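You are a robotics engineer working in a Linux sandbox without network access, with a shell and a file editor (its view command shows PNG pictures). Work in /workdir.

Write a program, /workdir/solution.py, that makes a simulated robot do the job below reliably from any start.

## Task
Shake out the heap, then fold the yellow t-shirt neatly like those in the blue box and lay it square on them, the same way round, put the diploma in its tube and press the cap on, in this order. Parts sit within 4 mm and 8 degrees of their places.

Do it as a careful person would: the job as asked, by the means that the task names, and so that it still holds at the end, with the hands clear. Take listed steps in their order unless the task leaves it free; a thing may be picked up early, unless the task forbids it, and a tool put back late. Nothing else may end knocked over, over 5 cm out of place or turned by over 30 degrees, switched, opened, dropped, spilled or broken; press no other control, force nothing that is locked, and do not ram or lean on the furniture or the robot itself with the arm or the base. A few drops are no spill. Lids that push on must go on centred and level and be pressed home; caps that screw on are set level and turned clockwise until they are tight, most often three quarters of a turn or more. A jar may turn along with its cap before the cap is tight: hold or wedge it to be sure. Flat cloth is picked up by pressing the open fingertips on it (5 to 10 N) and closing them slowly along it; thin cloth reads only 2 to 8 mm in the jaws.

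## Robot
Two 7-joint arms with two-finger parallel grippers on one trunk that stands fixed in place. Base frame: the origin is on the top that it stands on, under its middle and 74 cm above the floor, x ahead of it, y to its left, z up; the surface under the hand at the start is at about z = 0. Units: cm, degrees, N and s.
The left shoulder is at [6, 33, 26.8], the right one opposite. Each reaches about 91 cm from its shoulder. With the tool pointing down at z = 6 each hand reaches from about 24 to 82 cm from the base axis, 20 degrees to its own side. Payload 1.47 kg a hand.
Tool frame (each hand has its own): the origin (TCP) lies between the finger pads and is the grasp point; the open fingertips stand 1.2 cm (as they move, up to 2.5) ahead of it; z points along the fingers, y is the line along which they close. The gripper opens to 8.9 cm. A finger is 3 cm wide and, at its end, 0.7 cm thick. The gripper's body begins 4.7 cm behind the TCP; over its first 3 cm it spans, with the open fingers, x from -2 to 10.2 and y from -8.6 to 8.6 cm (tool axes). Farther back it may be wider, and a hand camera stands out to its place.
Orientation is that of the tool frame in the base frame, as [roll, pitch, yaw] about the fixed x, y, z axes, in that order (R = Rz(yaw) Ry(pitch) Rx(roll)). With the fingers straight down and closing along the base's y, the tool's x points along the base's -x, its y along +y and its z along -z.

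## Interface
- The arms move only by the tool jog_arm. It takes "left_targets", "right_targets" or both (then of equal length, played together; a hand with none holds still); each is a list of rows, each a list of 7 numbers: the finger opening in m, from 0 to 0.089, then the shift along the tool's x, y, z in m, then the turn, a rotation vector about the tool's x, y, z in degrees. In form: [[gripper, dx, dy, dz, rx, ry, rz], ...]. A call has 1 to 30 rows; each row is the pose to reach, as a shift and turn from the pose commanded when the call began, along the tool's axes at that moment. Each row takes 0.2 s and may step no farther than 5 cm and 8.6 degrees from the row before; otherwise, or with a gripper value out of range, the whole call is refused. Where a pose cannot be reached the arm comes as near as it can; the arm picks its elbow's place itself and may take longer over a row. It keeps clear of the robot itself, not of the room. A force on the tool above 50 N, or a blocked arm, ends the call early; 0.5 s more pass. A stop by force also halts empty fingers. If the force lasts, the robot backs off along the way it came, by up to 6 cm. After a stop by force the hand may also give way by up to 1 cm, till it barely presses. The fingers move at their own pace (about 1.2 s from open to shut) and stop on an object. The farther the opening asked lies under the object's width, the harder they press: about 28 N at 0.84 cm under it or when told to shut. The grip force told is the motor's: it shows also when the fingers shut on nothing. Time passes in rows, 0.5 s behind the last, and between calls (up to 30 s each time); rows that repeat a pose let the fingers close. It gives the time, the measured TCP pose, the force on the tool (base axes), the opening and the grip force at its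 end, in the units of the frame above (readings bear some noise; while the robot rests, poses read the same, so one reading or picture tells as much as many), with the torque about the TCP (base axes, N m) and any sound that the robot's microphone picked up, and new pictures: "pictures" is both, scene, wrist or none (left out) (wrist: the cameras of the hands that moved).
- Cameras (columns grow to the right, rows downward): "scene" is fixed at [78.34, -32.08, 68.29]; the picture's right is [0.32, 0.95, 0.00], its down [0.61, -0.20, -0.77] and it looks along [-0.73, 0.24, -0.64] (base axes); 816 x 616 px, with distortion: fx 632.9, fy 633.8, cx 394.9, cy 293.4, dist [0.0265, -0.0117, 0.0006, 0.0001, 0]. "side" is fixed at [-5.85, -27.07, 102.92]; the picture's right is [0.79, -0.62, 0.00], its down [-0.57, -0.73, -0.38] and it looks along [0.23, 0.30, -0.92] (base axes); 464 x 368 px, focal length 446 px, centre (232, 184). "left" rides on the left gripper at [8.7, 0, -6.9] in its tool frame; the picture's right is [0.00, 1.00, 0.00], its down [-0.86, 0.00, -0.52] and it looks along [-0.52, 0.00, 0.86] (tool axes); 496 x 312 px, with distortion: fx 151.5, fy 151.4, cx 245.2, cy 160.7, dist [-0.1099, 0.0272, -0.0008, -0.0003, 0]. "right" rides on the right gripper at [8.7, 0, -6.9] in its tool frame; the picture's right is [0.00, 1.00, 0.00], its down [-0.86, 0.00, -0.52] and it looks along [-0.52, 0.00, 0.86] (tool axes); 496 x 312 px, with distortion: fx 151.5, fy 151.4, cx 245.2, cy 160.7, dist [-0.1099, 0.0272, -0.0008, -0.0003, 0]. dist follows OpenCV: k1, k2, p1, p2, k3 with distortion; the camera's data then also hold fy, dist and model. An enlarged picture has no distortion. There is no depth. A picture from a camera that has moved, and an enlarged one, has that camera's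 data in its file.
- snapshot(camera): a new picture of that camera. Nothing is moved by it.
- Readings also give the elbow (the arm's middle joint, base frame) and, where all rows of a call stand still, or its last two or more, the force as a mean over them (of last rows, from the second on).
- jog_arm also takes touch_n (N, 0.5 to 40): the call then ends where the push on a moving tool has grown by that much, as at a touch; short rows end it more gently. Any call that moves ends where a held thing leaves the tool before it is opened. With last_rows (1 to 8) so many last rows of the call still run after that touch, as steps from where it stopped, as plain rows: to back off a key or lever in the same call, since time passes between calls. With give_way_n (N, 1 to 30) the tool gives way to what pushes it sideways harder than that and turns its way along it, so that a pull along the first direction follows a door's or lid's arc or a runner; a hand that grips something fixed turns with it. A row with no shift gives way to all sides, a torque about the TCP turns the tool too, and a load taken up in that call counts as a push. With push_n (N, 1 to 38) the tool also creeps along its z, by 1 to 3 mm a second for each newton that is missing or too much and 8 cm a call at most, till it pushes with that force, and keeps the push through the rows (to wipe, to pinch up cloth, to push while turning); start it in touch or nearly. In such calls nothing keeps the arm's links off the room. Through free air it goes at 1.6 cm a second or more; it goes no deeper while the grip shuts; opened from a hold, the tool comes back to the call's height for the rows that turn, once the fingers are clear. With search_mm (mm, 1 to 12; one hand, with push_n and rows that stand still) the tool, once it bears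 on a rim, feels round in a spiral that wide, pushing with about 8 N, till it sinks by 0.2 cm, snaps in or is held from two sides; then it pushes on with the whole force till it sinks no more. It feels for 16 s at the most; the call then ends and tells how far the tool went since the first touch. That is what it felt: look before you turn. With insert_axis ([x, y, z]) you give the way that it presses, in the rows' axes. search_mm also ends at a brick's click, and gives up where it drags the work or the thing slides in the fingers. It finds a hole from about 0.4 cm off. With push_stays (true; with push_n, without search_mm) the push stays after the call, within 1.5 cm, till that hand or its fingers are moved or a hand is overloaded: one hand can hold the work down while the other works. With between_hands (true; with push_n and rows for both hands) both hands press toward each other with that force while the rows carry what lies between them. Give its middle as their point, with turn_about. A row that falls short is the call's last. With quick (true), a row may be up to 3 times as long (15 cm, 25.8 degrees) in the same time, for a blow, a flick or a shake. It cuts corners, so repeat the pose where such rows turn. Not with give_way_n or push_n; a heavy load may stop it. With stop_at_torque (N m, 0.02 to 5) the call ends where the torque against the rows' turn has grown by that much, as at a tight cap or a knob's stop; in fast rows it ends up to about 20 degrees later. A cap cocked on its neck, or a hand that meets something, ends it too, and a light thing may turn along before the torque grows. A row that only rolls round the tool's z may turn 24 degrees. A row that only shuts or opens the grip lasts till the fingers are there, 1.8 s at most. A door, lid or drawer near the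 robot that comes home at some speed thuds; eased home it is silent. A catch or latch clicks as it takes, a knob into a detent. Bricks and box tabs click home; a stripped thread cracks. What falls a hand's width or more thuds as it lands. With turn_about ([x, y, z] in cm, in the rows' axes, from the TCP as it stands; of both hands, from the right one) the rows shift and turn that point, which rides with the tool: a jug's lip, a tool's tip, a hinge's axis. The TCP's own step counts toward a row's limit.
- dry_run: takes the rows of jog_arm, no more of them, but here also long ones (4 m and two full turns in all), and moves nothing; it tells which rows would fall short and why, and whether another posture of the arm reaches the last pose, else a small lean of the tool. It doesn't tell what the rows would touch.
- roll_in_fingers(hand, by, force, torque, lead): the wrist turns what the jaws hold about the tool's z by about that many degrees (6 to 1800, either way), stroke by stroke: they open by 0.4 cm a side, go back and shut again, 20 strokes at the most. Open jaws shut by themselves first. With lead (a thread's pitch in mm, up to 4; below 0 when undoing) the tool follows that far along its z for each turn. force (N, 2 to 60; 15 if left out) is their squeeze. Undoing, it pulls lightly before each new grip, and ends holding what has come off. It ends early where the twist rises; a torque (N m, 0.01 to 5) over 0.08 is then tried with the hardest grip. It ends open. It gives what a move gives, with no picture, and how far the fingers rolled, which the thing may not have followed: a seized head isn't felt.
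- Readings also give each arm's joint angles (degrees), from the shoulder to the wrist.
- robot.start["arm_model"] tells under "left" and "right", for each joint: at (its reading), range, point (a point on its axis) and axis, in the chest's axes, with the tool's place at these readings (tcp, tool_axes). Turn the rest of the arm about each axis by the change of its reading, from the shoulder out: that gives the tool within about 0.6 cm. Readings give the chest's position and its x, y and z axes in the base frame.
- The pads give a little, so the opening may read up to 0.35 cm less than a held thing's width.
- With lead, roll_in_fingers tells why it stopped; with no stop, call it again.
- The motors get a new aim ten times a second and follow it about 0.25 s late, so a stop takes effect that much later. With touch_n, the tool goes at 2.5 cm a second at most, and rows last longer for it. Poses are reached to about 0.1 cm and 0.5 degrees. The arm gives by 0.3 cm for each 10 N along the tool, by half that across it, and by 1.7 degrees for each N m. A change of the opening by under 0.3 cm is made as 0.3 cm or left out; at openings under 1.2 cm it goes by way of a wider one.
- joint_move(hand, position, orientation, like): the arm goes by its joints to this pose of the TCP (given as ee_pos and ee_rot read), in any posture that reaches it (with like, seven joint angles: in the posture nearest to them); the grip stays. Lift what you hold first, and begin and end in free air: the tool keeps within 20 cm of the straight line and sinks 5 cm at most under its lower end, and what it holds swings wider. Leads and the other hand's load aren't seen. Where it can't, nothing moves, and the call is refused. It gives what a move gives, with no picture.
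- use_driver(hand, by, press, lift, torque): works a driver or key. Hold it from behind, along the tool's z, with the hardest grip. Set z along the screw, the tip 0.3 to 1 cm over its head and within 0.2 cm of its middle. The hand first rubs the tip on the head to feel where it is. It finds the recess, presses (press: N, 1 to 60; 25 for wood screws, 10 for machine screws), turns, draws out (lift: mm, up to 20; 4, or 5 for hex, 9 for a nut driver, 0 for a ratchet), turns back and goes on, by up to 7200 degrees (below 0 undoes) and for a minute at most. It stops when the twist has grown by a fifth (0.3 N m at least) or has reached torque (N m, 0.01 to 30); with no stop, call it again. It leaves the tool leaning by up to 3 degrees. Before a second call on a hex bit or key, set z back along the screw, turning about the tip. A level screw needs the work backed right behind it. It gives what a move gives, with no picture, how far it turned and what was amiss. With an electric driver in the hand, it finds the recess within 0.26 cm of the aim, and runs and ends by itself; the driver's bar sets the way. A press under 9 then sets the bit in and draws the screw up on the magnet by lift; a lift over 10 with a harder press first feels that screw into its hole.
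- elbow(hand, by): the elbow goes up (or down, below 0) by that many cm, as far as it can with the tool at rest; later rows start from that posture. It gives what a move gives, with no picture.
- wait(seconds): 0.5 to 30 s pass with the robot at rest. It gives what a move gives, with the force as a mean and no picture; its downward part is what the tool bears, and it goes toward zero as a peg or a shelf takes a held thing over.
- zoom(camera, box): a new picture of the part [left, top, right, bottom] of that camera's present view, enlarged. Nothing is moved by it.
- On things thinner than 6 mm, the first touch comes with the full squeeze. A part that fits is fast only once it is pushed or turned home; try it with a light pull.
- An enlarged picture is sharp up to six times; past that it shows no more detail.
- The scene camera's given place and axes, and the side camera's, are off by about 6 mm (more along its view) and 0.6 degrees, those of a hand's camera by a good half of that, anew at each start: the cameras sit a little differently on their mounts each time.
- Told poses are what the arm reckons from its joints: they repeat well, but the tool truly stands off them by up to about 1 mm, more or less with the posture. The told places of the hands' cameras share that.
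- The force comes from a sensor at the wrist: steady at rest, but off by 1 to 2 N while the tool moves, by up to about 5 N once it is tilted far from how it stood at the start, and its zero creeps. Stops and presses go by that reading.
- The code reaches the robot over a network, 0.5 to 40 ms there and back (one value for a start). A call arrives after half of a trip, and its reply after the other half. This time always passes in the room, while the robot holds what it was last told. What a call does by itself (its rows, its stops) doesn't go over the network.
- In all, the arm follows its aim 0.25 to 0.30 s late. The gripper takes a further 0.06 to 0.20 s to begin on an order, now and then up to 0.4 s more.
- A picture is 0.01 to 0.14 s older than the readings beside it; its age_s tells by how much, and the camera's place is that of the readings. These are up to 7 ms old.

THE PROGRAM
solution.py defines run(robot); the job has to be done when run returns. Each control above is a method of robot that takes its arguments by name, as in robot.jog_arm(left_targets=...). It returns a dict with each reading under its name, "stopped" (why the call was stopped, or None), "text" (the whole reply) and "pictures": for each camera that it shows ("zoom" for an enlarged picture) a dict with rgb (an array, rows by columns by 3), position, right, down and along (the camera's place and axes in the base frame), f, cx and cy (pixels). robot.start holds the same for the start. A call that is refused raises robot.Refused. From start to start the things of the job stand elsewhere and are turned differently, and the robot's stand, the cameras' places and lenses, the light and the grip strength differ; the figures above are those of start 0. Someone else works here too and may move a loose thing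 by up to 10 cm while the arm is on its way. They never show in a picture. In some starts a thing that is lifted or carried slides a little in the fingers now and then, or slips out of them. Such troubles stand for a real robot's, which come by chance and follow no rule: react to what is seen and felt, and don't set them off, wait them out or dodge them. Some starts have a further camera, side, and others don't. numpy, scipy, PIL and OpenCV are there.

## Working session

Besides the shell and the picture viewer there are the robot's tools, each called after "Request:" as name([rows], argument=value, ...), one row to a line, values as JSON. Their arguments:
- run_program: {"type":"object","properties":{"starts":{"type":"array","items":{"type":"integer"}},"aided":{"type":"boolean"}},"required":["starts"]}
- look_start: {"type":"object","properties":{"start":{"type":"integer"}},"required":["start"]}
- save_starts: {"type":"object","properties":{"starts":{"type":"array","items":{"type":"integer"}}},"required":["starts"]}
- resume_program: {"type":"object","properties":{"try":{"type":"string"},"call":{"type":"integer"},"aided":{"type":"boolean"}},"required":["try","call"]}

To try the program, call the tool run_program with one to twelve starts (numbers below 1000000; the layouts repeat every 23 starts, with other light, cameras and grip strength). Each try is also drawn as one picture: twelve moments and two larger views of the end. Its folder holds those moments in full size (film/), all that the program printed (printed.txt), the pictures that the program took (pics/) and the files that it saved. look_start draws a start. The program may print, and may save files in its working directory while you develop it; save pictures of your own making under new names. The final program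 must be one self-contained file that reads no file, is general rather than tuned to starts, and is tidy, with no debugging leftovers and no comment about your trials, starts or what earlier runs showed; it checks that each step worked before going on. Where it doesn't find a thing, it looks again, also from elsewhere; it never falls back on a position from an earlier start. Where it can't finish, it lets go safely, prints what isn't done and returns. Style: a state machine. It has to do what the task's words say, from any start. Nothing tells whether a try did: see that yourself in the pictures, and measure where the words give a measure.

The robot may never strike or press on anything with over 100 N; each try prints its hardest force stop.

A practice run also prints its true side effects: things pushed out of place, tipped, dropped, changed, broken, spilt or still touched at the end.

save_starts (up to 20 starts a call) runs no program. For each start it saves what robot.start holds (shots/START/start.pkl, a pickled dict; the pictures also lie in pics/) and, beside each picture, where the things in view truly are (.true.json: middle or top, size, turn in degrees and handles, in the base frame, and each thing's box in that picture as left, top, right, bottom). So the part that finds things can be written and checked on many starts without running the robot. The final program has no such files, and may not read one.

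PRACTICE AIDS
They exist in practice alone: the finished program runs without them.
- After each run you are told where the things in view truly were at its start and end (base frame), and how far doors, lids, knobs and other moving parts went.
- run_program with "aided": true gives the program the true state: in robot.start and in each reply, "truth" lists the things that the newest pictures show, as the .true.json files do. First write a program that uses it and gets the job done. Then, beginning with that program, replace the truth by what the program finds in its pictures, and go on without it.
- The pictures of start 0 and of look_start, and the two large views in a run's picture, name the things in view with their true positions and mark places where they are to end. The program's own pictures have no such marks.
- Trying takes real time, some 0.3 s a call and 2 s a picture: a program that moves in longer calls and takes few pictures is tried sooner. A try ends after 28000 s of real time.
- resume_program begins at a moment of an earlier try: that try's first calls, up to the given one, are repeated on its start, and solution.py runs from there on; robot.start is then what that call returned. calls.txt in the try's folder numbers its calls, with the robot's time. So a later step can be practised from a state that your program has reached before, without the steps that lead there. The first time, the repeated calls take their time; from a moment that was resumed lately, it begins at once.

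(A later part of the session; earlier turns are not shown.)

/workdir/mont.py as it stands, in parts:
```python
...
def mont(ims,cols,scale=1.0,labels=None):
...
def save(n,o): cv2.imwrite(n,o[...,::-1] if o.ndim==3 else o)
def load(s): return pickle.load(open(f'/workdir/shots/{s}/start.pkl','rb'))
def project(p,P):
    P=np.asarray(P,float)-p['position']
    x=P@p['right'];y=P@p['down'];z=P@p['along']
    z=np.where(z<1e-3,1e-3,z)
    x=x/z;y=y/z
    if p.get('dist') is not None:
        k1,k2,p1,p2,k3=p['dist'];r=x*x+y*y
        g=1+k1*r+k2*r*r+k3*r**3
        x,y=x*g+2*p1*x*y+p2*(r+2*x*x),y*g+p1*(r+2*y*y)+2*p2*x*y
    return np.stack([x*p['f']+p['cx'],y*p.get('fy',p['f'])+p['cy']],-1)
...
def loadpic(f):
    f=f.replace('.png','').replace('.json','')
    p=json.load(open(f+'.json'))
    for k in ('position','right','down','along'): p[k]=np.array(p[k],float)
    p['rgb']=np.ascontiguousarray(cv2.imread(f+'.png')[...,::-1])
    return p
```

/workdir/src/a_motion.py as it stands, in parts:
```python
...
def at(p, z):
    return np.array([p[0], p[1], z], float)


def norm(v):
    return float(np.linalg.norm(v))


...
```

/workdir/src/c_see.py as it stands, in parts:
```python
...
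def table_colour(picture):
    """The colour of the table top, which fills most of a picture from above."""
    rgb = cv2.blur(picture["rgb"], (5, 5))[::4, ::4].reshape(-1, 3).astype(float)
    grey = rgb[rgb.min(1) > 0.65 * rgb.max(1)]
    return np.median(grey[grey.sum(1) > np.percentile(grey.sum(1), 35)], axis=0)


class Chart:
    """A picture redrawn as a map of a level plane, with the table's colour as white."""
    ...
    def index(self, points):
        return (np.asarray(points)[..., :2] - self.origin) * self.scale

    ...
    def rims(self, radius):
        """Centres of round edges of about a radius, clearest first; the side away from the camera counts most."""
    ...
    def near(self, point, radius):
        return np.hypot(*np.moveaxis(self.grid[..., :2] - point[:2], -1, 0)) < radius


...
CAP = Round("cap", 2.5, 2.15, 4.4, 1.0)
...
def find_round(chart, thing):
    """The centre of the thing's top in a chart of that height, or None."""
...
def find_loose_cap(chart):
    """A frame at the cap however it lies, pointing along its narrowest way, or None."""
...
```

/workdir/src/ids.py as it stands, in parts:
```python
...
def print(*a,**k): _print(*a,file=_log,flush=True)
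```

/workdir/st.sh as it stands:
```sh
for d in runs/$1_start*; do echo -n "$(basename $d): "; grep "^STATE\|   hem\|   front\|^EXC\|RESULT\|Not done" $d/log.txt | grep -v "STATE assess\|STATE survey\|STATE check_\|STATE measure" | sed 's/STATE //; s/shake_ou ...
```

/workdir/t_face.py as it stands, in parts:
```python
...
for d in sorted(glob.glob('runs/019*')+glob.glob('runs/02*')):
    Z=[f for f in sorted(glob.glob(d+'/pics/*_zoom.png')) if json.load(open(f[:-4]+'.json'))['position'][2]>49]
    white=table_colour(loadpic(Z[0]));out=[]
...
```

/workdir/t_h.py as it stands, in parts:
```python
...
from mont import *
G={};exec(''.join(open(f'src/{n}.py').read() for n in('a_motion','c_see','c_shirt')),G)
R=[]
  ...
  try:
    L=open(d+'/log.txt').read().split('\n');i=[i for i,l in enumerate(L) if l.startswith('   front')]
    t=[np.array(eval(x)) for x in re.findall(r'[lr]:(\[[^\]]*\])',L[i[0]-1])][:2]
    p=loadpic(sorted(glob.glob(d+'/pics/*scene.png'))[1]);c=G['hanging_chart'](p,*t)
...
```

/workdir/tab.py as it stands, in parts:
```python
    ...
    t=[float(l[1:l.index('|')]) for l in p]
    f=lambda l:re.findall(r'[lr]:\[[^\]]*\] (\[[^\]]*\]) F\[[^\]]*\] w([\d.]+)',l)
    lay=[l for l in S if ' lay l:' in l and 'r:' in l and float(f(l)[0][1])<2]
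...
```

```bash
cd /workdir; cat > t_c.py <<'E'
import glob,json,re,sys
from mont import *
G={};exec(''.join(open(f'src/{n}.py').read() for n in('a_motion','c_see','c_shirt')),G);globals().update({k:v for k,v in G.items() if k[0]!='_'})
ims=[];lab=[]
for d in sorted(glob.glob('runs/024*')):
    Z=sorted(glob.glob(d+'/pics/*_zoom.png'));white=table_colour(loadpic(Z[0]))
    for f in Z[2:]:
        j=json.load(open(f[:-4]+'.json'))
        if abs(j['position'][2]-42)<1 and j['position'][0]>0:
            p=loadpic(f)
            fov=p['rgb'].shape[0]/p['f']*40
            if fov>30: continue
            c=Chart(p,white,at(p['position'],1.5),10,8);fr=find_loose_cap(c)
            if fr is None: continue
            y=c.yellow[c.near(fr.origin,1.3)].mean()
            ins=np.median(c.rgb[c.near(fr.origin,1.3)],axis=0)
            c2=Chart(p,white,at(p['position'],2.2),10,8)
            print(d[-2:],f[-12:-9],fr.origin.round(1),round(y,2),ins.round(2),find_round(c,CAP) is not None,len(c.rims(2.15)))
            i=c.index(fr.origin).astype(int);o=np.pad(np.clip(c.rgb*170,0,255).astype(np.uint8),((40,40),(40,40),(0,0)))[i[0]:i[0]+80,i[1]:i[1]+80]
            ims.append(cv2.resize(o,(180,180)));lab.append(d[-2:]+' '+f[-12:-9])
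save('v/a.png',mont(ims,10,1,lab))
E
python t_c.py; for r in 016 019 020 021 022; do sh st.sh $r | grep -E "SP [^F]*SP" | cut -c1-330; done
```

```text
20 168 [ 41.1 -25.4   4.4] 0.81 [0.57 0.43 0.12] True 2
20 230 [ 41.1 -26.7   2.5] 1.0 [0.84 0.63 0.19] True 2
20 260 [27.6 -0.2  4.4] 0.88 [0.77 0.66 0.24] False 1
20 279 [26.3  0.2  2.5] 1.0 [1.15 0.89 0.29] True 2
20 335 [26.3  0.1  2.5] 1.0 [1.15 0.89 0.29] True 2
22 221 [ 41.2 -27.    2.5] 1.0 [0.78 0.59 0.18] True 2
23 193 [ 40.8 -26.7   2.5] 1.0 [0.79 0.62 0.19] True 3
23 220 [26.7 -0.5  4.4] 0.9 [0.68 0.52 0.16] True 2
23 238 [25.3  0.3  2.5] 1.0 [0.99 0.78 0.26] True 2
25 193 [ 39.3 -26.7   4.4] 0.7 [0.72 0.53 0.18] False 3
25 246 [ 40.9 -24.8   2.5] 1.0 [0.8  0.63 0.19] True 2
26 247 [ 40.8 -22.7   2.5] 1.0 [0.81 0.62 0.2 ] True 2
32 194 [ 41.3 -26.8   2.5] 1.0 [0.69 0.54 0.17] True 2
32 221 [27.3 -0.5  4.4] 0.84 [0.77 0.6  0.21] False 1
32 238 [26.6  0.1  2.5] 1.0 [1.04 0.81 0.28] True 1
32 294 [28.  -0.3  4.4] 0.96 [0.62 0.48 0.16] True 1
35 212 [ 42.1 -23.3   2.5] 1.0 [0.69 0.53 0.15] True 2
37 224 [ 40.9 -26.6   2.5] 1.0 [0.75 0.58 0.16] True 3
37 251 [27.2  0.   4.4] 0.87 [0.74 0.57 0.17] False 2
37 268 [27.8  0.7  2.5] 1.0 [1.02 0.8  0.25] True 1
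37 294 [27.1  0.6  4.4] 0.87 [0.75 0.58 0.18] False 2
37 312 [26.7  1.2  2.5] 1.0 [1.04 0.81 0.25] True 1
39 294 [ 41.4 -27.    2.5] 1.0 [0.62 0.48 0.13] True 2
016_start14: h52,2.57 SO f-1,-1,0 h-178,0.56 SP h-90,0.34 SP EXC,SP:,no,clear,way,for,the,arms h-95,0.95 SP EXC,SP:,no,clear,way,for,the,arms h-102,1.85 SO f-1,-1,0 h-183,2.33 SO f-1,-1,0 h-181,2.29 SO f-1,-1,0 h-188,2.37 SO f-1,-1,0 h-187,2.33 SO f-1,-1,0 h-184,2.35 SO f-1,-1,0 h-190,2.25 ID CAP CAP EXC,CAP:,the,tube,cannot,be,
016_start15: h-123,2.51 SO f-1,1,13.0 h-183,1.08 SP h-89,0.68 SP h-88,0.73 SP h-89,0.54 SP h-89,0.94 SP h-91,0.7 SP h-90,1.0 SP h-90,1.01 ID CAP CAP EXC,CAP:,the,tube,is,not,in,sight EXC,StopIteration(),[('let_go',1353),('open_up',548),('follow',503),(' 
019_start22: h29,2.4,298 SO f-1.0 h-172,0.6,657 SP h-86,0.53,1372 SO f1.0 h0,1.5,629 SO f-1.0 h-189,3.3,551 SO f-1.0 h-171,0.62,702 SP h-83,0.37,1313 SO EXC,SO:,a,hand,fell,short,of,its,goal h-85,0.17,1203 SO EXC,SO:,a,hand,fell,short,of,its,goal h-85,0.19,1216 SO EXC,SO:,a,hand,fell,short,of,its,goal h-88,0.22,1109 ID CAP press
019_start23: h-127,2.53,286 SO f1.0 h7,0.69,646 SP h-87,0.76,1352 SO f1.0 h-1,1.47,535 SP FF FN h-75,3.37,747 SO f-1.0 h-169,4.0,616 SO f-1.0 h-177,1.97,764 SO f-1.0 h-170,3.81,519 SO f-1.0 h-198,2.21,654 SO EXC,SO:,the,cloth,is,not,in,the,fingers h-203,3.2,348 ID CAP Not,done:,the,t-shirt,is,not,folded,neatly,on,the,pile 
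019_start24: h28,2.49,292 SO f-1.0 h-177,1.15,587 SP h-90,0.6,1332 SO f1.0 h-3,1.29,603 SP h-92,0.46,1226 SP h-88,1.44,1159 SP FF FN h-82,3.3,683 SO f-1.0 h-178,1.66,692 SO f-1.0 h-187,2.15,453 SO f-1.0 h-180,2.66,318 SO f-1.0 h-187,2.63,594 SO f-1.0 h-169,2.32,501 ID CAP Not,done:,the,t-shirt,is,not,folded,neatly,on,the,pile 
019_start28: h-125,2.52,282 SO f-1.0 h-177,0.39,752 SP h-88,0.63,1314 SP h-90,0.18,1260 SP FF FN stack [0.4,0.0,-2.0,17.8,22.5,2.3,1.1,-1.1,-0.6,-2.6] ID CAP 
019_start31: h28,2.47,289 SO f1.0 h3,0.47,721 SP h-86,0.49,1314 SP EXC,SP:,the,cloth,is,not,in,the,fingers FF FN stack EXC,check_stack:,no,clear,way,for,the,arms [0.4,0.5,-0.9,16.9,22.1,0.6,1.5,-0.7,-0.7,-3.4] ID CAP 
019_start33: h-124,2.53,276 SO f-1.0 h-178,0.45,708 SP h-88,0.62,1264 SP h-86,0.26,1255 SP EXC,SP:,stopped,in,row,11,(left,hand):,the,arm,was,blocked,(upper,arm, h-86,0.92,559 SO f1.0 h6,4.0,537 SO f1.0 h8,3.14,407 SO f1.0 h14,2.29,684 SO f1.0 h0,0.56,684 SP h-85,0.74,1239 SO f-1.0 h-182,0.64,630 SP FF FN stack EXC,check_stack:,
020_start10: h10,2.89,279 SO f-1.0,40 h-177,0.38,737 SP FF FN stack EXC,stack:,FORCED,slip DO h-1,2.42,363 SO f-1.0,26 h17,1.7,439 SO f-1.0,41 h-187,1.09,642 SP h73,1.58,1236 SO f-1.0,32 h-181,0.68,737 SP FF FN stack EXC,check_stack:,no,clear,way,for,the,arms EXC,check_stack:,no,clear,way,for,the,arms [0.1,0.5,5.2,18.2,22.0,1.5,
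020_start12: h28,2.43,298 SO f1.0,38 h4,0.56,753 SP FF FN stack EXC,stack:,FORCED,slip DO h-189,2.49,410 SO f1.0,28 h-174,1.98,537 SO f-1.0,43 h-162,1.84,504 SO f-1.0,47 h-195,1.09,572 SP EXC,SP:,stopped,in,row,12,(right,hand):,the,force,on,the,tool,passed,i h-196,1.34,585 SP h-85,1.09,1160 SO f-1.0,30 h0,1.45,824 SP h-82,1.03,1
020_start7: h13,2.86,283 SO f-1.0,38 h-180,0.49,746 SP EXC,SP:,FORCED,slip h-177,2.62,294 SO f-1.0,45 h-170,1.66,819 SP h-87,1.56,1171 SO f-1.0,28 h-3,1.29,525 SP h-88,1.57,659 DO h-158,2.28,515 DO h-183,1.78,488 SO f-1.0,44 h-154,0.68,595 SP EXC,assess:,stopped,in,row,4,(left,hand):,the,arm,was,blocked,(upper,a h-259,1.12,1227 
020_start8: h29,2.45,297 SO f1.0,40 h1,0.54,754 SP EXC,SP:,FORCED,slip DO h-207,1.78,620 SO f-1.0,49 h-150,2.3,686 SO EXC,SO:,stopped,in,row,7,(left,hand):,the,arm,was,blocked;,the,command h-146,2.03,802 SO f1.0,44 h5,1.06,923 SP FF FN stack [0.1,-0.6,-1.6,16.8,21.5,0.7,0.8,-0.3,-0.1,-3.3] ID CAP 
020_start9: h28,2.49,289 SO f1.0,38 h6,0.55,702 SP FF FN EXC,FN:,FORCED,slip h4,3.19,483 DO h0,2.66,542 DO h8,2.38,551 SO f-1.0,41 h-150,1.44,615 SP h1,2.17,1195 SO f1.0,31 h7,0.93,690 SP h-82,1.08,1169 SO f-1.0,31 h-184,1.46,760 SP h-86,1.12,1154 SO f-1.0,31 h-189,1.12,796 SP h-88,0.5,1169 SO f-1.0,32 h-183,0.99,815 SP h-81,1.1
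021_start35: h28,2.49,292 SO f1.0,39 h7,0.67,694 SP h-111,1.27,758 SO EXC,SO:,stopped,in,row,12,(right,hand):,the,arm,was,blocked,(arm,near, h-112,1.29,759 SO EXC,SO:,a,hand,fell,short,of,its,goal h-111,1.26,751 SO EXC,SO:,a,hand,fell,short,of,its,goal h-113,1.3,749 SO EXC,SO:,stopped,in,row,16,(right,hand):,the,arm,was,blocked,
021_start44: h29,2.47,292 SO f1.0,38 h7,0.47,696 SP h-89,0.16,1192 SP FF h-249,2.1,947 SO f1.0,45 h25,2.03,639 SO f1.0,35 h18,1.93,641 SO f-1.0,42 h-196,0.82,452 SO f-1.0,29 h-160,1.02,616 SP h-7,1.75,1212 SO f-1.0,30 h-184,0.84,760 SP EXC,RuntimeError('DEV,time,limit'),[('_keep',1530)] 
022_start46: h25,2.85,279 SO f1.0,38 h10,0.48,586 SP h-88,0.37,1382 SO f1.0,30 h2,0.82,834 SP h-87,0.62,1131 SP h-86,0.86,1116 SO f-1.0,31 h-177,0.36,791 SP FF FN stack [-0.6,-0.2,-5.9,18.9,21.7,2.5,1.3,-0.3,0.7,-2.5] ID CAP 
```

View /workdir/v/a.png

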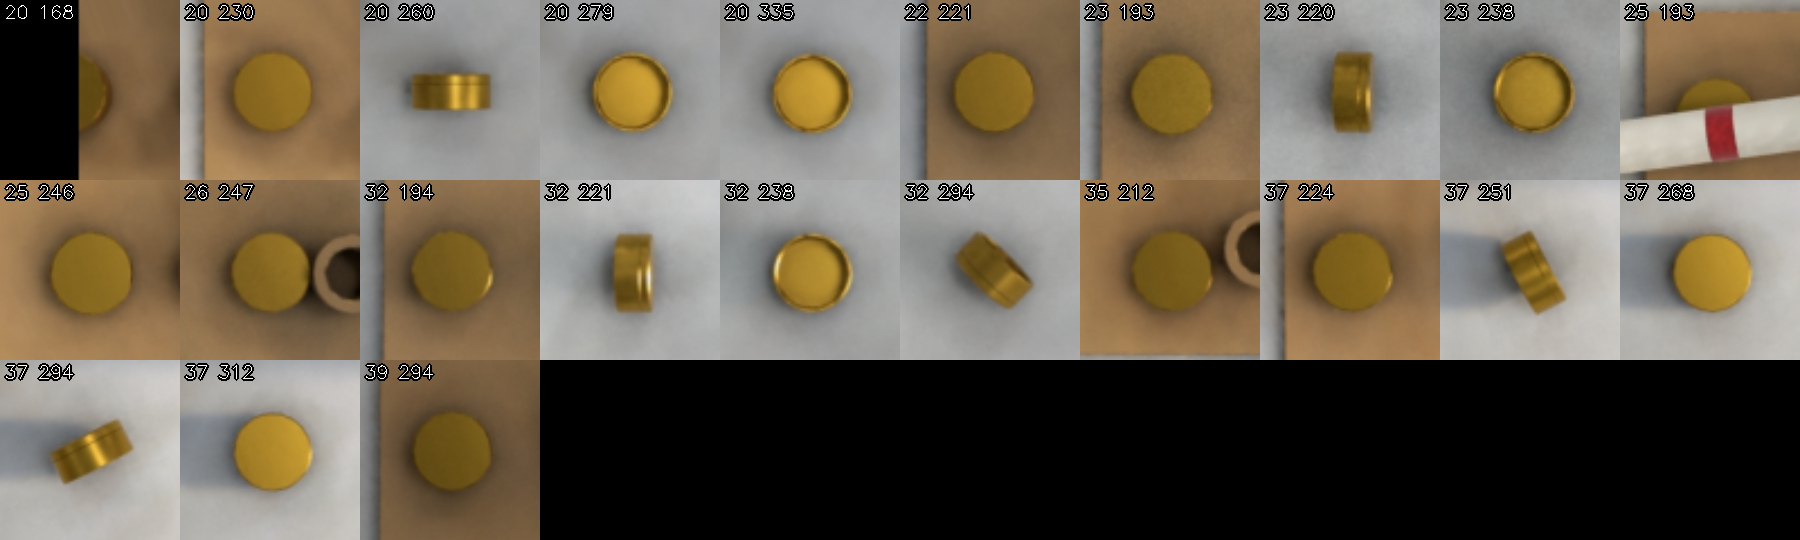

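```bash
cd /workdir; cat > t_sp.py <<'E'
import glob,json,re,sys
from mont import *
ims=[];lab=[]
for d in sorted(glob.glob('runs/02[0124]*')):
    L=[re.sub(' Q .*','',l) for l in open(d+'/log.txt').read().split('\n')]
    n=0;st=None;blk=[];out=[]
    S=[]
    for l in L:
        if l.startswith('STATE'): S.append([l.split()[1],[]])
        elif S: S[-1][1].append(l)
    n=0
    for i,(s,b) in enumerate(S):
        if s=='assess' and not any(x.startswith('EXC') for x in b): n+=1
        if s=='spread' and i+2<len(S) and not any(x.startswith('EXC') for x in b):
            ok=S[i+2][0].startswith('fold')
            p=[x for x in b if '] pinch' in x][-1];w=re.findall(r' w([\d.]+)',p)
            h=[x for x in b if '] hold_up' in x][-1];t=[np.array(eval(x)) for x in re.findall(r'[lr]:(\[[^\]]*\])',h)]
            la=[x for x in b if '] lay' in x];e=la[-3]
            sh=[x for x in S[i+1][1] if 'SHOW' in x];hm=[x for x in S[i-1][1] if 'hem' in x]
            print(d[5:].replace('start',''),n,'ok ' if ok else 'BAD',hm[0][7:],w,'span %.1f'%np.linalg.norm(t[0]-t[1]),re.sub(r' F\[[^\]]*\]| w[\d.]+|^.*lay |[lr]:\[[^\]]*\]','',e)[:40].strip(),sh[0][8:].split(']')[0] if sh else '')
            if not ok:
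                for k in(n,n+1): ims.append(cv2.resize(cv2.imread(d+'/dbg_%02d.png'%k)[...,::-1],(225,225),interpolation=cv2.INTER_AREA));lab.append(d[6:].replace('start','')+' %d'%k)
save('v/a.png',mont(ims,8,1,lab))
E
python t_sp.py
```

```text
020_0 2 ok  -177 0.25 730 ['0.27', '0.32'] span 29.6 [14,11,25]  [171,-19,-10] [0.9, 22.3, 92.0, 43.2, -1.2, -14.6
020_1 2 ok  -1 0.27 673 ['0.35', '0.51'] span 27.9 [-176,-27,-3]  [3,-23,26] [0.6, 21.4, 92.5, 42.1, -0.9, -14.6
020_10 2 ok  -177 0.38 737 ['0.36', '0.32'] span 28.8 [23,6,15]  [183,-24,-27] [1.6, 22.2, 91.3, 41.7, -1.3, -14.7
020_10 8 BAD -187 1.09 642 ['0.40'] span 32.3 [8,16,17]  [188,-34,-7] 
020_10 10 ok  -181 0.68 737 ['0.43', '0.43'] span 30.0 [5,-2,21]  [207,-30,-3] [5.3, 20.0, 85.9, 40.7, -1.0, -14.5
020_12 2 ok  4 0.56 753 ['0.48', '0.40'] span 29.9 [-177,-36,-2]  [3,-1,36] [0.1, 21.7, 93.0, 41.8, -0.8, -14.8
020_12 10 BAD -196 1.34 585 ['0.48', '0.35'] span 27.6 [6,8,10]  [185,-24,-27] 
020_12 12 BAD 0 1.45 824 ['0.40', '0.40'] span 31.1 [-175,-29,-9]  [4,1,28] 
020_12 16 BAD -204 0.9 602 ['0.40', '0.40'] span 36.1 [3,24,23]  [193,-41,-7] 
020_12 21 ok  4 0.34 815 ['0.45', '0.40'] span 30.2 [-197,-32,-17]  [3,-2,36] [2.5, 20.0, 90.2, 40.2, -0.5, -14.9
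020_2 2 ok  2 0.53 763 ['0.44', '0.44'] span 29.2 [-197,-28,10]  [2,-25,26] [0.8, 22.0, 91.7, 41.7, -1.2, -14.5
020_3 2 ok  1 0.48 742 ['0.56', '0.41'] span 28.8 [-177,-32,-1]  [-30,-3,29] [-1.3, 21.4, 94.9, 42.3, -1.0, -14.7
020_4 2 ok  -178 0.27 714 ['0.37', '0.41'] span 27.6 [4,9,13]  [212,-23,0] [1.5, 21.6, 92.7, 41.9, -0.4, -14.7
020_5 13 BAD -24 1.66 648 ['0.35', '0.35'] span 29.7 [-175,-29,-3]  [5,-3,29] 
020_6 4 ok  4 0.46 721 ['0.45', '0.40'] span 28.2 [-178,-36,-1]  [2,-26,25] [1.8, 20.5, 92.3, 41.0, -0.3, -14.6
020_7 4 BAD -170 1.66 819 ['0.32'] span 30.4 [-6,-2,23]  [180,-29,-8] 
020_7 6 BAD -3 1.29 525 ['0.43', '0.29'] span 32.4 [-170,-34,-11]  [4,2,30] 
020_7 10 BAD -154 0.68 595 ['0.32', '0.36'] span 35.9 [-11,4,20]  [189,-43,3] 
020_7 12 ok  -171 1.33 737 ['0.29', '0.32'] span 29.4 [-18,7,21]  [182,-32,5] [0.2, 21.1, 93.1, 41.9, 0.7, -14.5
020_8 6 ok  5 1.06 923 ['0.41', '0.37'] span 29.1 [-177,-29,-1]  [3,-2,29] [4.2, 21.3, 88.9, 41.8, -0.4, -15.1
020_9 2 ok  6 0.55 702 ['0.40', '0.40'] span 28.2 [-177,-36,-1]  [2,-27,24] [0.6, 21.9, 92.3, 42.5, -0.8, -14.7
020_9 8 BAD -150 1.44 615 ['0.36', '0.40'] span 35.6 [-6,2,21]  [191,-42,-2] MISS1.0 
020_9 10 BAD 7 0.93 690 ['0.36', '0.36'] span 25.2 [-141,-16,2]  [19,-12,34] 
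020_9 12 BAD -184 1.46 760 ['0.32'] span 23.8 [4,-1,16]  [204,-15,-7] 
020_9 14 BAD -189 1.12 796 ['0.32', '0.40'] span 28.6 [18,9,12]  [182,-22,-27] 
020_9 16 BAD -183 0.99 815 ['0.36'] span 30.4 [-16,5,19]  [207,-31,1] 
021_34 2 ok  -177 0.34 731 ['0.29', '0.32'] span 29.2 [4,11,14]  [213,-25,-1] [1.2, 21.2, 92.3, 42.7, -0.8, -14.6
021_35 2 BAD 7 0.67 694 ['0.36', '0.29'] span 27.7 [-177,-30,-2]  [3,-26,26] 
021_35 8 BAD -157 1.32 525 ['0.43', '0.36'] span 36.0 [8,13,17]  [177,-25,-27] 
021_35 11 ok  -178 0.51 821 ['0.36', '0.41'] span 27.1 [4,10,12]  [219,-23,1] [3.7, 18.9, 87.1, 40.3, -0.2, -14.7
021_36 2 ok  3 0.43 763 ['0.41', '0.33'] span 28.8 [-176,-28,-6]  [3,3,28] [0.6, 20.7, 92.7, 42.4, -0.7, -14.7
021_37 2 ok  3 0.42 725 ['0.35', '0.35'] span 28.8 [-178,-27,-8]  [3,5,28] [-0.4, 21.5, 93.5, 41.9, -0.9, -14.6
021_38 2 ok  -180 0.44 761 ['0.48', '0.32'] span 29.8 [2,0,17]  [170,-24,27] [1.5, 21.2, 91.1, 42.5, -1.5, -14.3
021_39 2 ok  -3 0.55 715 ['0.29', '0.36'] span 28.0 [-177,-29,-1]  [2,-26,26] [0.8, 21.5, 93.4, 41.7, -1.4, -14.2
021_40 2 ok  -181 0.41 705 ['0.32', '0.32'] span 29.8 [3,13,15]  [214,-23,0] [2.1, 22.8, 91.5, 43.2, -0.9, -14.8
021_41 2 ok  -178 0.34 784 ['0.36', '0.59'] span 28.1 [20,8,16]  [180,-24,-26] [0.2, 22.8, 93.0, 42.5, -0.8, -14.7
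021_42 2 ok  0 0.43 710 ['0.42', '0.46'] span 27.2 [-177,-36,-2]  [22,-14,33] [2.0, 21.0, 91.7, 41.7, -1.2, -14.4
021_43 2 ok  3 0.63 784 ['0.39', '0.35'] span 30.7 [-177,-30,-3]  [3,-25,27] [0.3, 24.0, 92.6, 43.9, -1.2, -14.9
021_44 2 BAD 7 0.47 696 ['0.47', '0.40'] span 29.5 [-177,-36,-2]  [3,-1,36] 
021_44 3 ok  -89 0.16 1192 ['0.35'] span 27.3 [39,-39,-4]  [4,-26,26] [4.4, 18.2, 90.2, 41.1, 2.0, -14.5
021_44 9 BAD -160 1.02 616 ['0.33', '0.53'] span 32.9 [25,8,18]  [186,-28,18] 
021_45 2 ok  2 0.39 700 ['0.33', '0.33'] span 28.8 [-177,-36,-2]  [3,-2,36] [0.6, 22.2, 93.0, 42.8, -1.3, -14.5
022_46 2 BAD 10 0.48 586 ['0.32', '0.36'] span 28.6 [-175,-26,-1]  [3,-24,25] 
022_46 4 BAD 2 0.82 834 ['0.59', '0.49'] span 28.9 [-177,-36,-2]  [4,-2,36] 
022_46 5 BAD -87 0.62 1131 ['0.43', '0.32'] span 26.5 [-144,-19,1]  [147,-7,30] 
022_46 7 ok  -177 0.36 791 ['0.40', '0.40'] span 29.2 [23,-7,18]  [212,-27,20] [0.4, 18.2, 92.5, 39.9, -0.4, -14.4
022_47 2 ok  4 0.49 726 ['0.37', '0.51'] span 29.0 [-177,-30,-3]  [3,1,26] [1.6, 21.9, 92.8, 42.0, -1.0, -14.4
022_48 2 ok  7 0.51 711 ['0.43', '0.32'] span 28.9 [-178,-36,-2]  [2,-1,36] [0.6, 21.0, 93.5, 42.7, -0.6, -14.6
022_49 2 ok  2 0.4 717 ['0.40', '0.40'] span 28.2 [-177,-28,0]  [-26,-2,29] [-0.2, 21.1, 93.8, 42.3, -1.0, -14.7
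022_50 2 ok  -181 0.4 707 ['0.31', '0.31'] span 28.7 [3,-5,20]  [174,-22,26] [0.7, 22.1, 92.9, 43.1, -0.7, -14.7
022_51 2 ok  -178 0.24 731 ['0.33', '0.40'] span 28.6 [8,12,16]  [-26,-8,-41] [1.1, 21.9, 90.9, 43.0, -1.0, -14.7
022_52 2 ok  2 0.5 743 ['0.36', '0.43'] span 29.3 [-174,-28,-5]  [2,3,27] [0.4, 21.2, 92.4, 42.1, -0.8, -14.7
022_53 2 ok  -179 0.36 719 ['0.36', '0.40'] span 29.0 [-13,-6,19]  [174,-24,22] [0.9, 21.2, 93.4, 42.5, -0.8, -14.5
022_58 2 ok  -1 0.5 751 ['0.36', '0.32'] span 28.3 [-177,-30,-1]  [3,-27,25] [1.5, 22.6, 91.5, 42.6, -1.1, -14.5
022_60 2 ok  1 0.48 709 ['0.44', '0.36'] span 28.3 [-177,-30,-2]  [2,-25,26] [0.9, 21.3, 92.2, 41.6, -1.8, -13.9
022_67 2 ok  6 1.29 704 ['0.29', '0.32'] span 27.4 [-176,-36,-3]  [4,-27,23] [0.3, 21.4, 93.1, 42.7, -0.3, -14.8
022_68 2 ok  5 1.18 722 ['0.35', '0.32'] span 23.8 [36,-39,-1]  [41,-22,28] [3.4, 21.2, 90.9, 42.9, -0.5, -15.0
024_20 2 ok  5 0.54 735 ['0.40', '0.40'] span 28.0 [-177,-29,-2]  [3,-26,26] [-0.0, 21.5, 93.1, 42.2, -1.0, -14.6
024_21 2 BAD -176 1.08 624 ['0.29', '0.45'] span 29.8 [3,2,19]  [205,-30,0] 
024_21 4 BAD 5 1.2 835 ['0.40', '0.35'] span 30.4 [-177,-30,-2]  [3,-2,29] 
024_22 2 ok  3 0.5 735 ['0.29', '0.35'] span 29.2 [-177,-36,-2]  [3,-2,36] [-0.2, 21.8, 93.9, 42.6, -1.0, -14.8
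024_23 2 ok  -182 0.51 720 ['0.44', '0.32'] span 29.1 [3,-3,16]  [184,-23,24] [0.3, 22.4, 93.3, 43.0, -1.1, -14.8
024_25 2 ok  4 0.67 789 ['0.39', '0.36'] span 29.4 [-177,-27,-2]  [3,3,27] [-0.1, 22.1, 92.3, 42.9, -0.8, -14.9
024_26 2 ok  5 0.38 712 ['0.36', '0.36'] span 28.3 [-177,-36,-2]  [2,-27,24] [1.4, 21.3, 92.4, 42.2, -0.8, -14.6
024_32 2 ok  1 0.39 727 ['0.47', '0.37'] span 28.7 [-178,-30,-1]  [3,-26,25] [-0.1, 21.7, 92.9, 42.2, -1.0, -14.5
024_33 2 BAD -171 1.41 678 ['0.35', '0.38'] span 24.8 [7,-2,16]  [223,-16,1] [2.4, 20.5, 90.0, 41.9, 0.3, -14.7
024_33 4 ok  -174 0.31 744 ['0.35', '0.49'] span 28.1 [6,-16,20]  [182,-28,14] [1.4, 20.7, 92.1, 41.4, -0.8, -14.6
024_35 2 ok  3 0.34 711 ['0.29', '0.48'] span 29.0 [-177,-36,-2]  [3,-2,36] [0.7, 21.3, 93.0, 42.4, -0.8, -14.6
024_37 2 ok  8 0.54 726 ['0.39', '0.43'] span 27.9 [-177,-27,-2]  [2,-24,26] [-0.5, 21.7, 93.3, 41.9, -0.8, -14.8
024_38 2 ok  -184 0.4 729 ['0.44', '0.37'] span 28.3 [8,12,16]  [205,-16,-7] [1.6, 20.1, 91.4, 42.0, -1.1, -14.6
024_39 2 ok  -2 0.35 699 ['0.36', '0.29'] span 28.2 [-176,-28,-2]  [3,2,26] [1.3, 22.2, 91.7, 41.8, -1.2, -14.5
```

View /workdir/v/a.png

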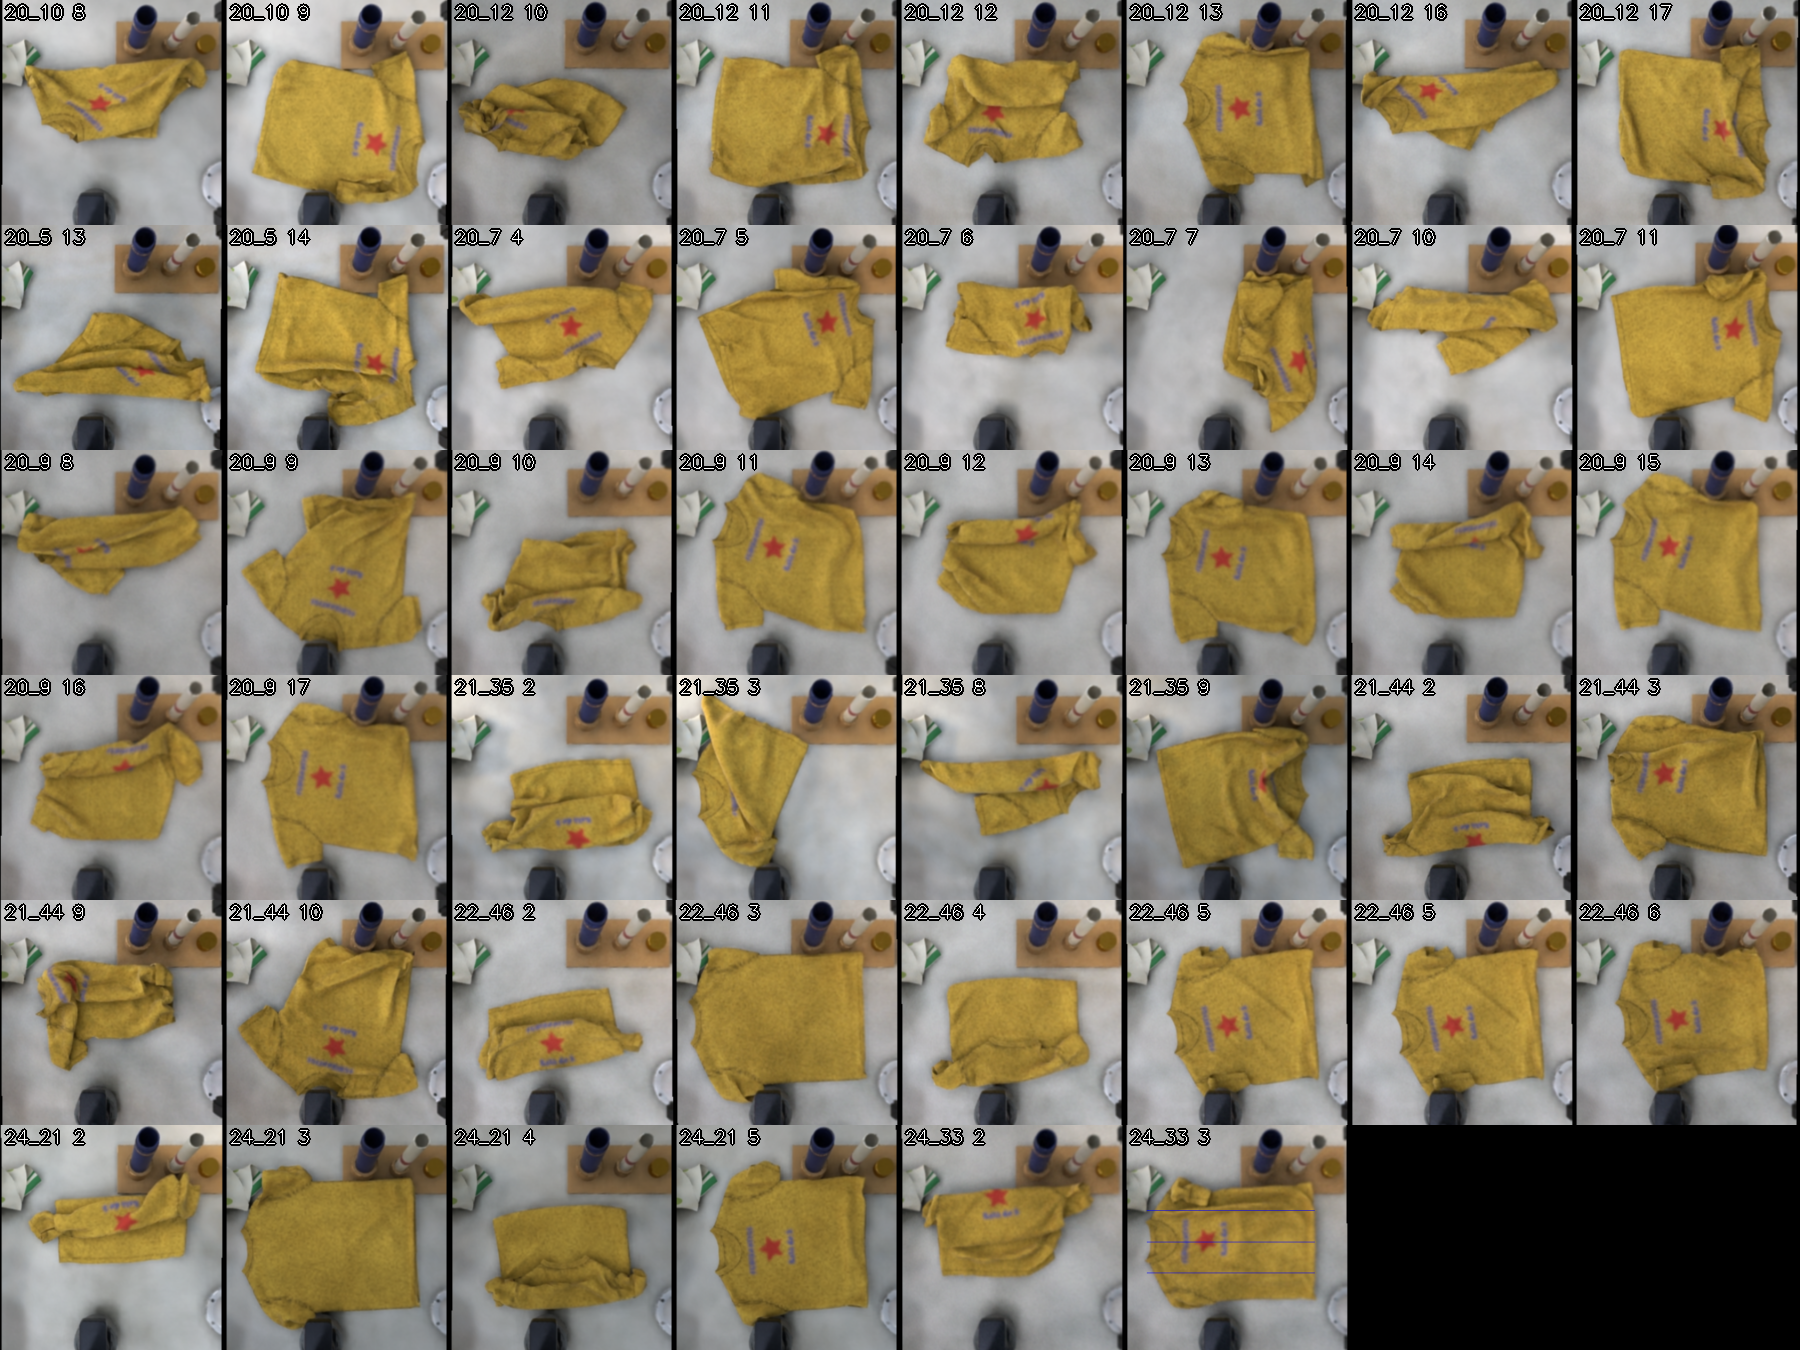

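```bash
cd /workdir; cat sk.py; python sk.py 024 scene 440 26 25 35 37; sed 's/ Q .*//' runs/024_start26/log.txt | awk '/STATE stack/{f=1} f&&/STATE check_stack/{exit} f' | cut -c1-200; grep -E "SHOW|  pile" runs/024_start{26,37,35}/log.txt
```

```text
# sk.py run cam W starts : pictures of the last stack
import sys,glob
from mont import *
ims=[];lab=[];W=int(sys.argv[3])
for k in sys.argv[4:]:
    fs=sorted(glob.glob(f'runs/{sys.argv[1]}_start{k}/pics/*scene.png'))[-5:]
    for i,f in enumerate(fs):
        if sys.argv[2]=='right':
            n=int(f.split('/')[-1][:3]);f=f[:f.rindex('/')]+f'/{n+1:03d}_right.png'
        im=cv2.imread(f)[...,::-1];ims.append(cv2.resize(im,(W,W*im.shape[0]//im.shape[1]),interpolation=cv2.INTER_AREA));lab.append(f'{k} {i}')
save('v/a.png',mont(ims,5,1,lab))
STATE stack
[158.1|2140] look r:[-20.0,-16.2,30.6] [150,19,-11] F[0.6,-0.4,0.5] w8.87 <0 2.6>  
[161.5|2144] look r:[24.0,-10.1,40.3] [90,0,-15] F[0.2,0.1,0.5] w8.87   
[164.8|2153] pinch r:[24.0,-10.2,40.2] [90,0,-15] F[0.0,-0.2,0.5] w8.87 <0 2.5>  
[168.9|2164] pinch l:[29.5,-3.4,1.5] [10,13,2] F[-0.2,0.1,0.3] w7.00 r:[18.6,-4.3,1.5] [196,-14,-4] F[0.1,-0.7,0.8] w6.97   
[177.9|2348] pinch l:[29.4,-3.7,0.8] [10,13,2] F[-1.0,0.0,7.4] w0.72 MISS0.8 r:[19.0,-4.1,0.8] [196,-14,-4] F[0.1,-2.1,9.2] w0.68 MISS0.8   
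[180.7|2439] stack l:[29.3,-1.3,22.8] [4,30,2] F[-2.8,-0.3,0.0] w0.68 r:[18.5,-2.4,23.6] [184,-15,-1] F[2.9,-0.1,0.3] w0.65   
[184.2|2579] stack l:[3.3,-14.9,29.1] [0,60,0] F[-6.4,-0.1,-0.9] w0.68 r:[-7.3,-15.1,29.5] [180,-15,0] F[6.1,-0.4,0.8] w0.65 <0 2.4><1 2.4>  
[185.3|2608] stack r:[-7.3,-15.0,29.5] [180,-15,0] F[6.0,-0.4,1.1] w0.65   
[188.0|2663] stack l:[-16.6,-6.9,26.5] [-7,54,-24] F[-5.0,0.9,-0.9] w0.65 r:[-27.4,-5.6,26.6] [172,-15,2] F[4.8,-1.7,0.7] w0.65   
[193.2|2866] lay l:[-19.2,-26.8,6.9] [22,41,15] F[-3.6,1.8,-0.2] w0.65 r:[-30.0,-25.3,6.5] [173,-19,-38] F[3.1,-0.7,1.9] w0.65 <0 2.4><1 2.4>  
[194.4|2919] lay l:[-18.9,-27.0,7.0] [23,41,16] F[-0.3,0.1,0.6] w2.95 r:[-30.2,-25.3,6.5] [173,-19,-38] F[0.1,0.2,0.4] w3.01   
[196.3|2981] lay l:[-17.2,-29.8,11.3] [23,44,24] F[-0.7,0.4,0.2] w2.95 r:[-30.4,-29.0,11.6] [173,-20,-38] F[-0.1,-0.3,0.0] w3.04   
runs/024_start26/log.txt:   SHOW [1.4, 21.3, 92.4, 42.2, -0.8, -14.6] 17.7/17.9 18.0/19.0 15.3/16.0 15.4/15.8 16.0/15.8
runs/024_start26/log.txt:   SHOW [4.0, 20.9, 93.6, 43.5, -0.4, -14.4] 7.1/18.0 7.0/20.5 6.9/15.8 6.8/15.7 7.0/15.8
runs/024_start26/log.txt:   SHOW [2.2, 20.4, 93.9, 43.0, 0.0, -13.9] 7.5/7.8 7.4/7.5 7.4/7.6 7.5/7.9 8.0/7.9
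runs/024_start26/log.txt:   pile -23.2 -18.2 82.9 16.8 20.8 -0.2 -3.1
runs/024_start37/log.txt:   SHOW [-0.5, 21.7, 93.3, 41.9, -0.8, -14.8] 17.6/18.7 18.3/19.2 15.5/16.1 15.7/15.7 15.7/15.8
runs/024_start37/log.txt:   SHOW [2.1, 21.1, 93.6, 42.7, -0.4, -14.0] 7.0/18.8 7.2/20.7 7.4/15.7 7.4/15.7 7.3/16.0
runs/024_start37/log.txt:   SHOW [1.2, 21.1, 92.5, 42.9, -0.1, -14.0] 7.4/9.0 7.6/8.3 7.8/8.2 7.9/8.1 8.1/8.1
runs/024_start37/log.txt:   pile -27.0 -19.7 97.1 16.8 20.8 -0.3 -3.1
runs/024_start35/log.txt:   SHOW [0.7, 21.3, 93.0, 42.4, -0.8, -14.6] 17.2/18.6 17.7/19.4 15.5/16.1 15.7/15.9 16.0/16.1
runs/024_start35/log.txt:   SHOW [3.1, 21.0, 94.1, 43.2, -0.5, -14.2] 7.4/19.3 7.2/21.1 7.2/16.0 7.1/15.8 7.8/15.9
runs/024_start35/log.txt:   SHOW [1.3, 20.6, 94.2, 42.7, -0.0, -14.1] 7.4/7.7 7.3/7.5 7.4/7.7 7.6/7.9 8.1/8.2
runs/024_start35/log.txt:   pile -25.6 -18.2 76.0 17.0 20.9 -0.3 -3.2
```

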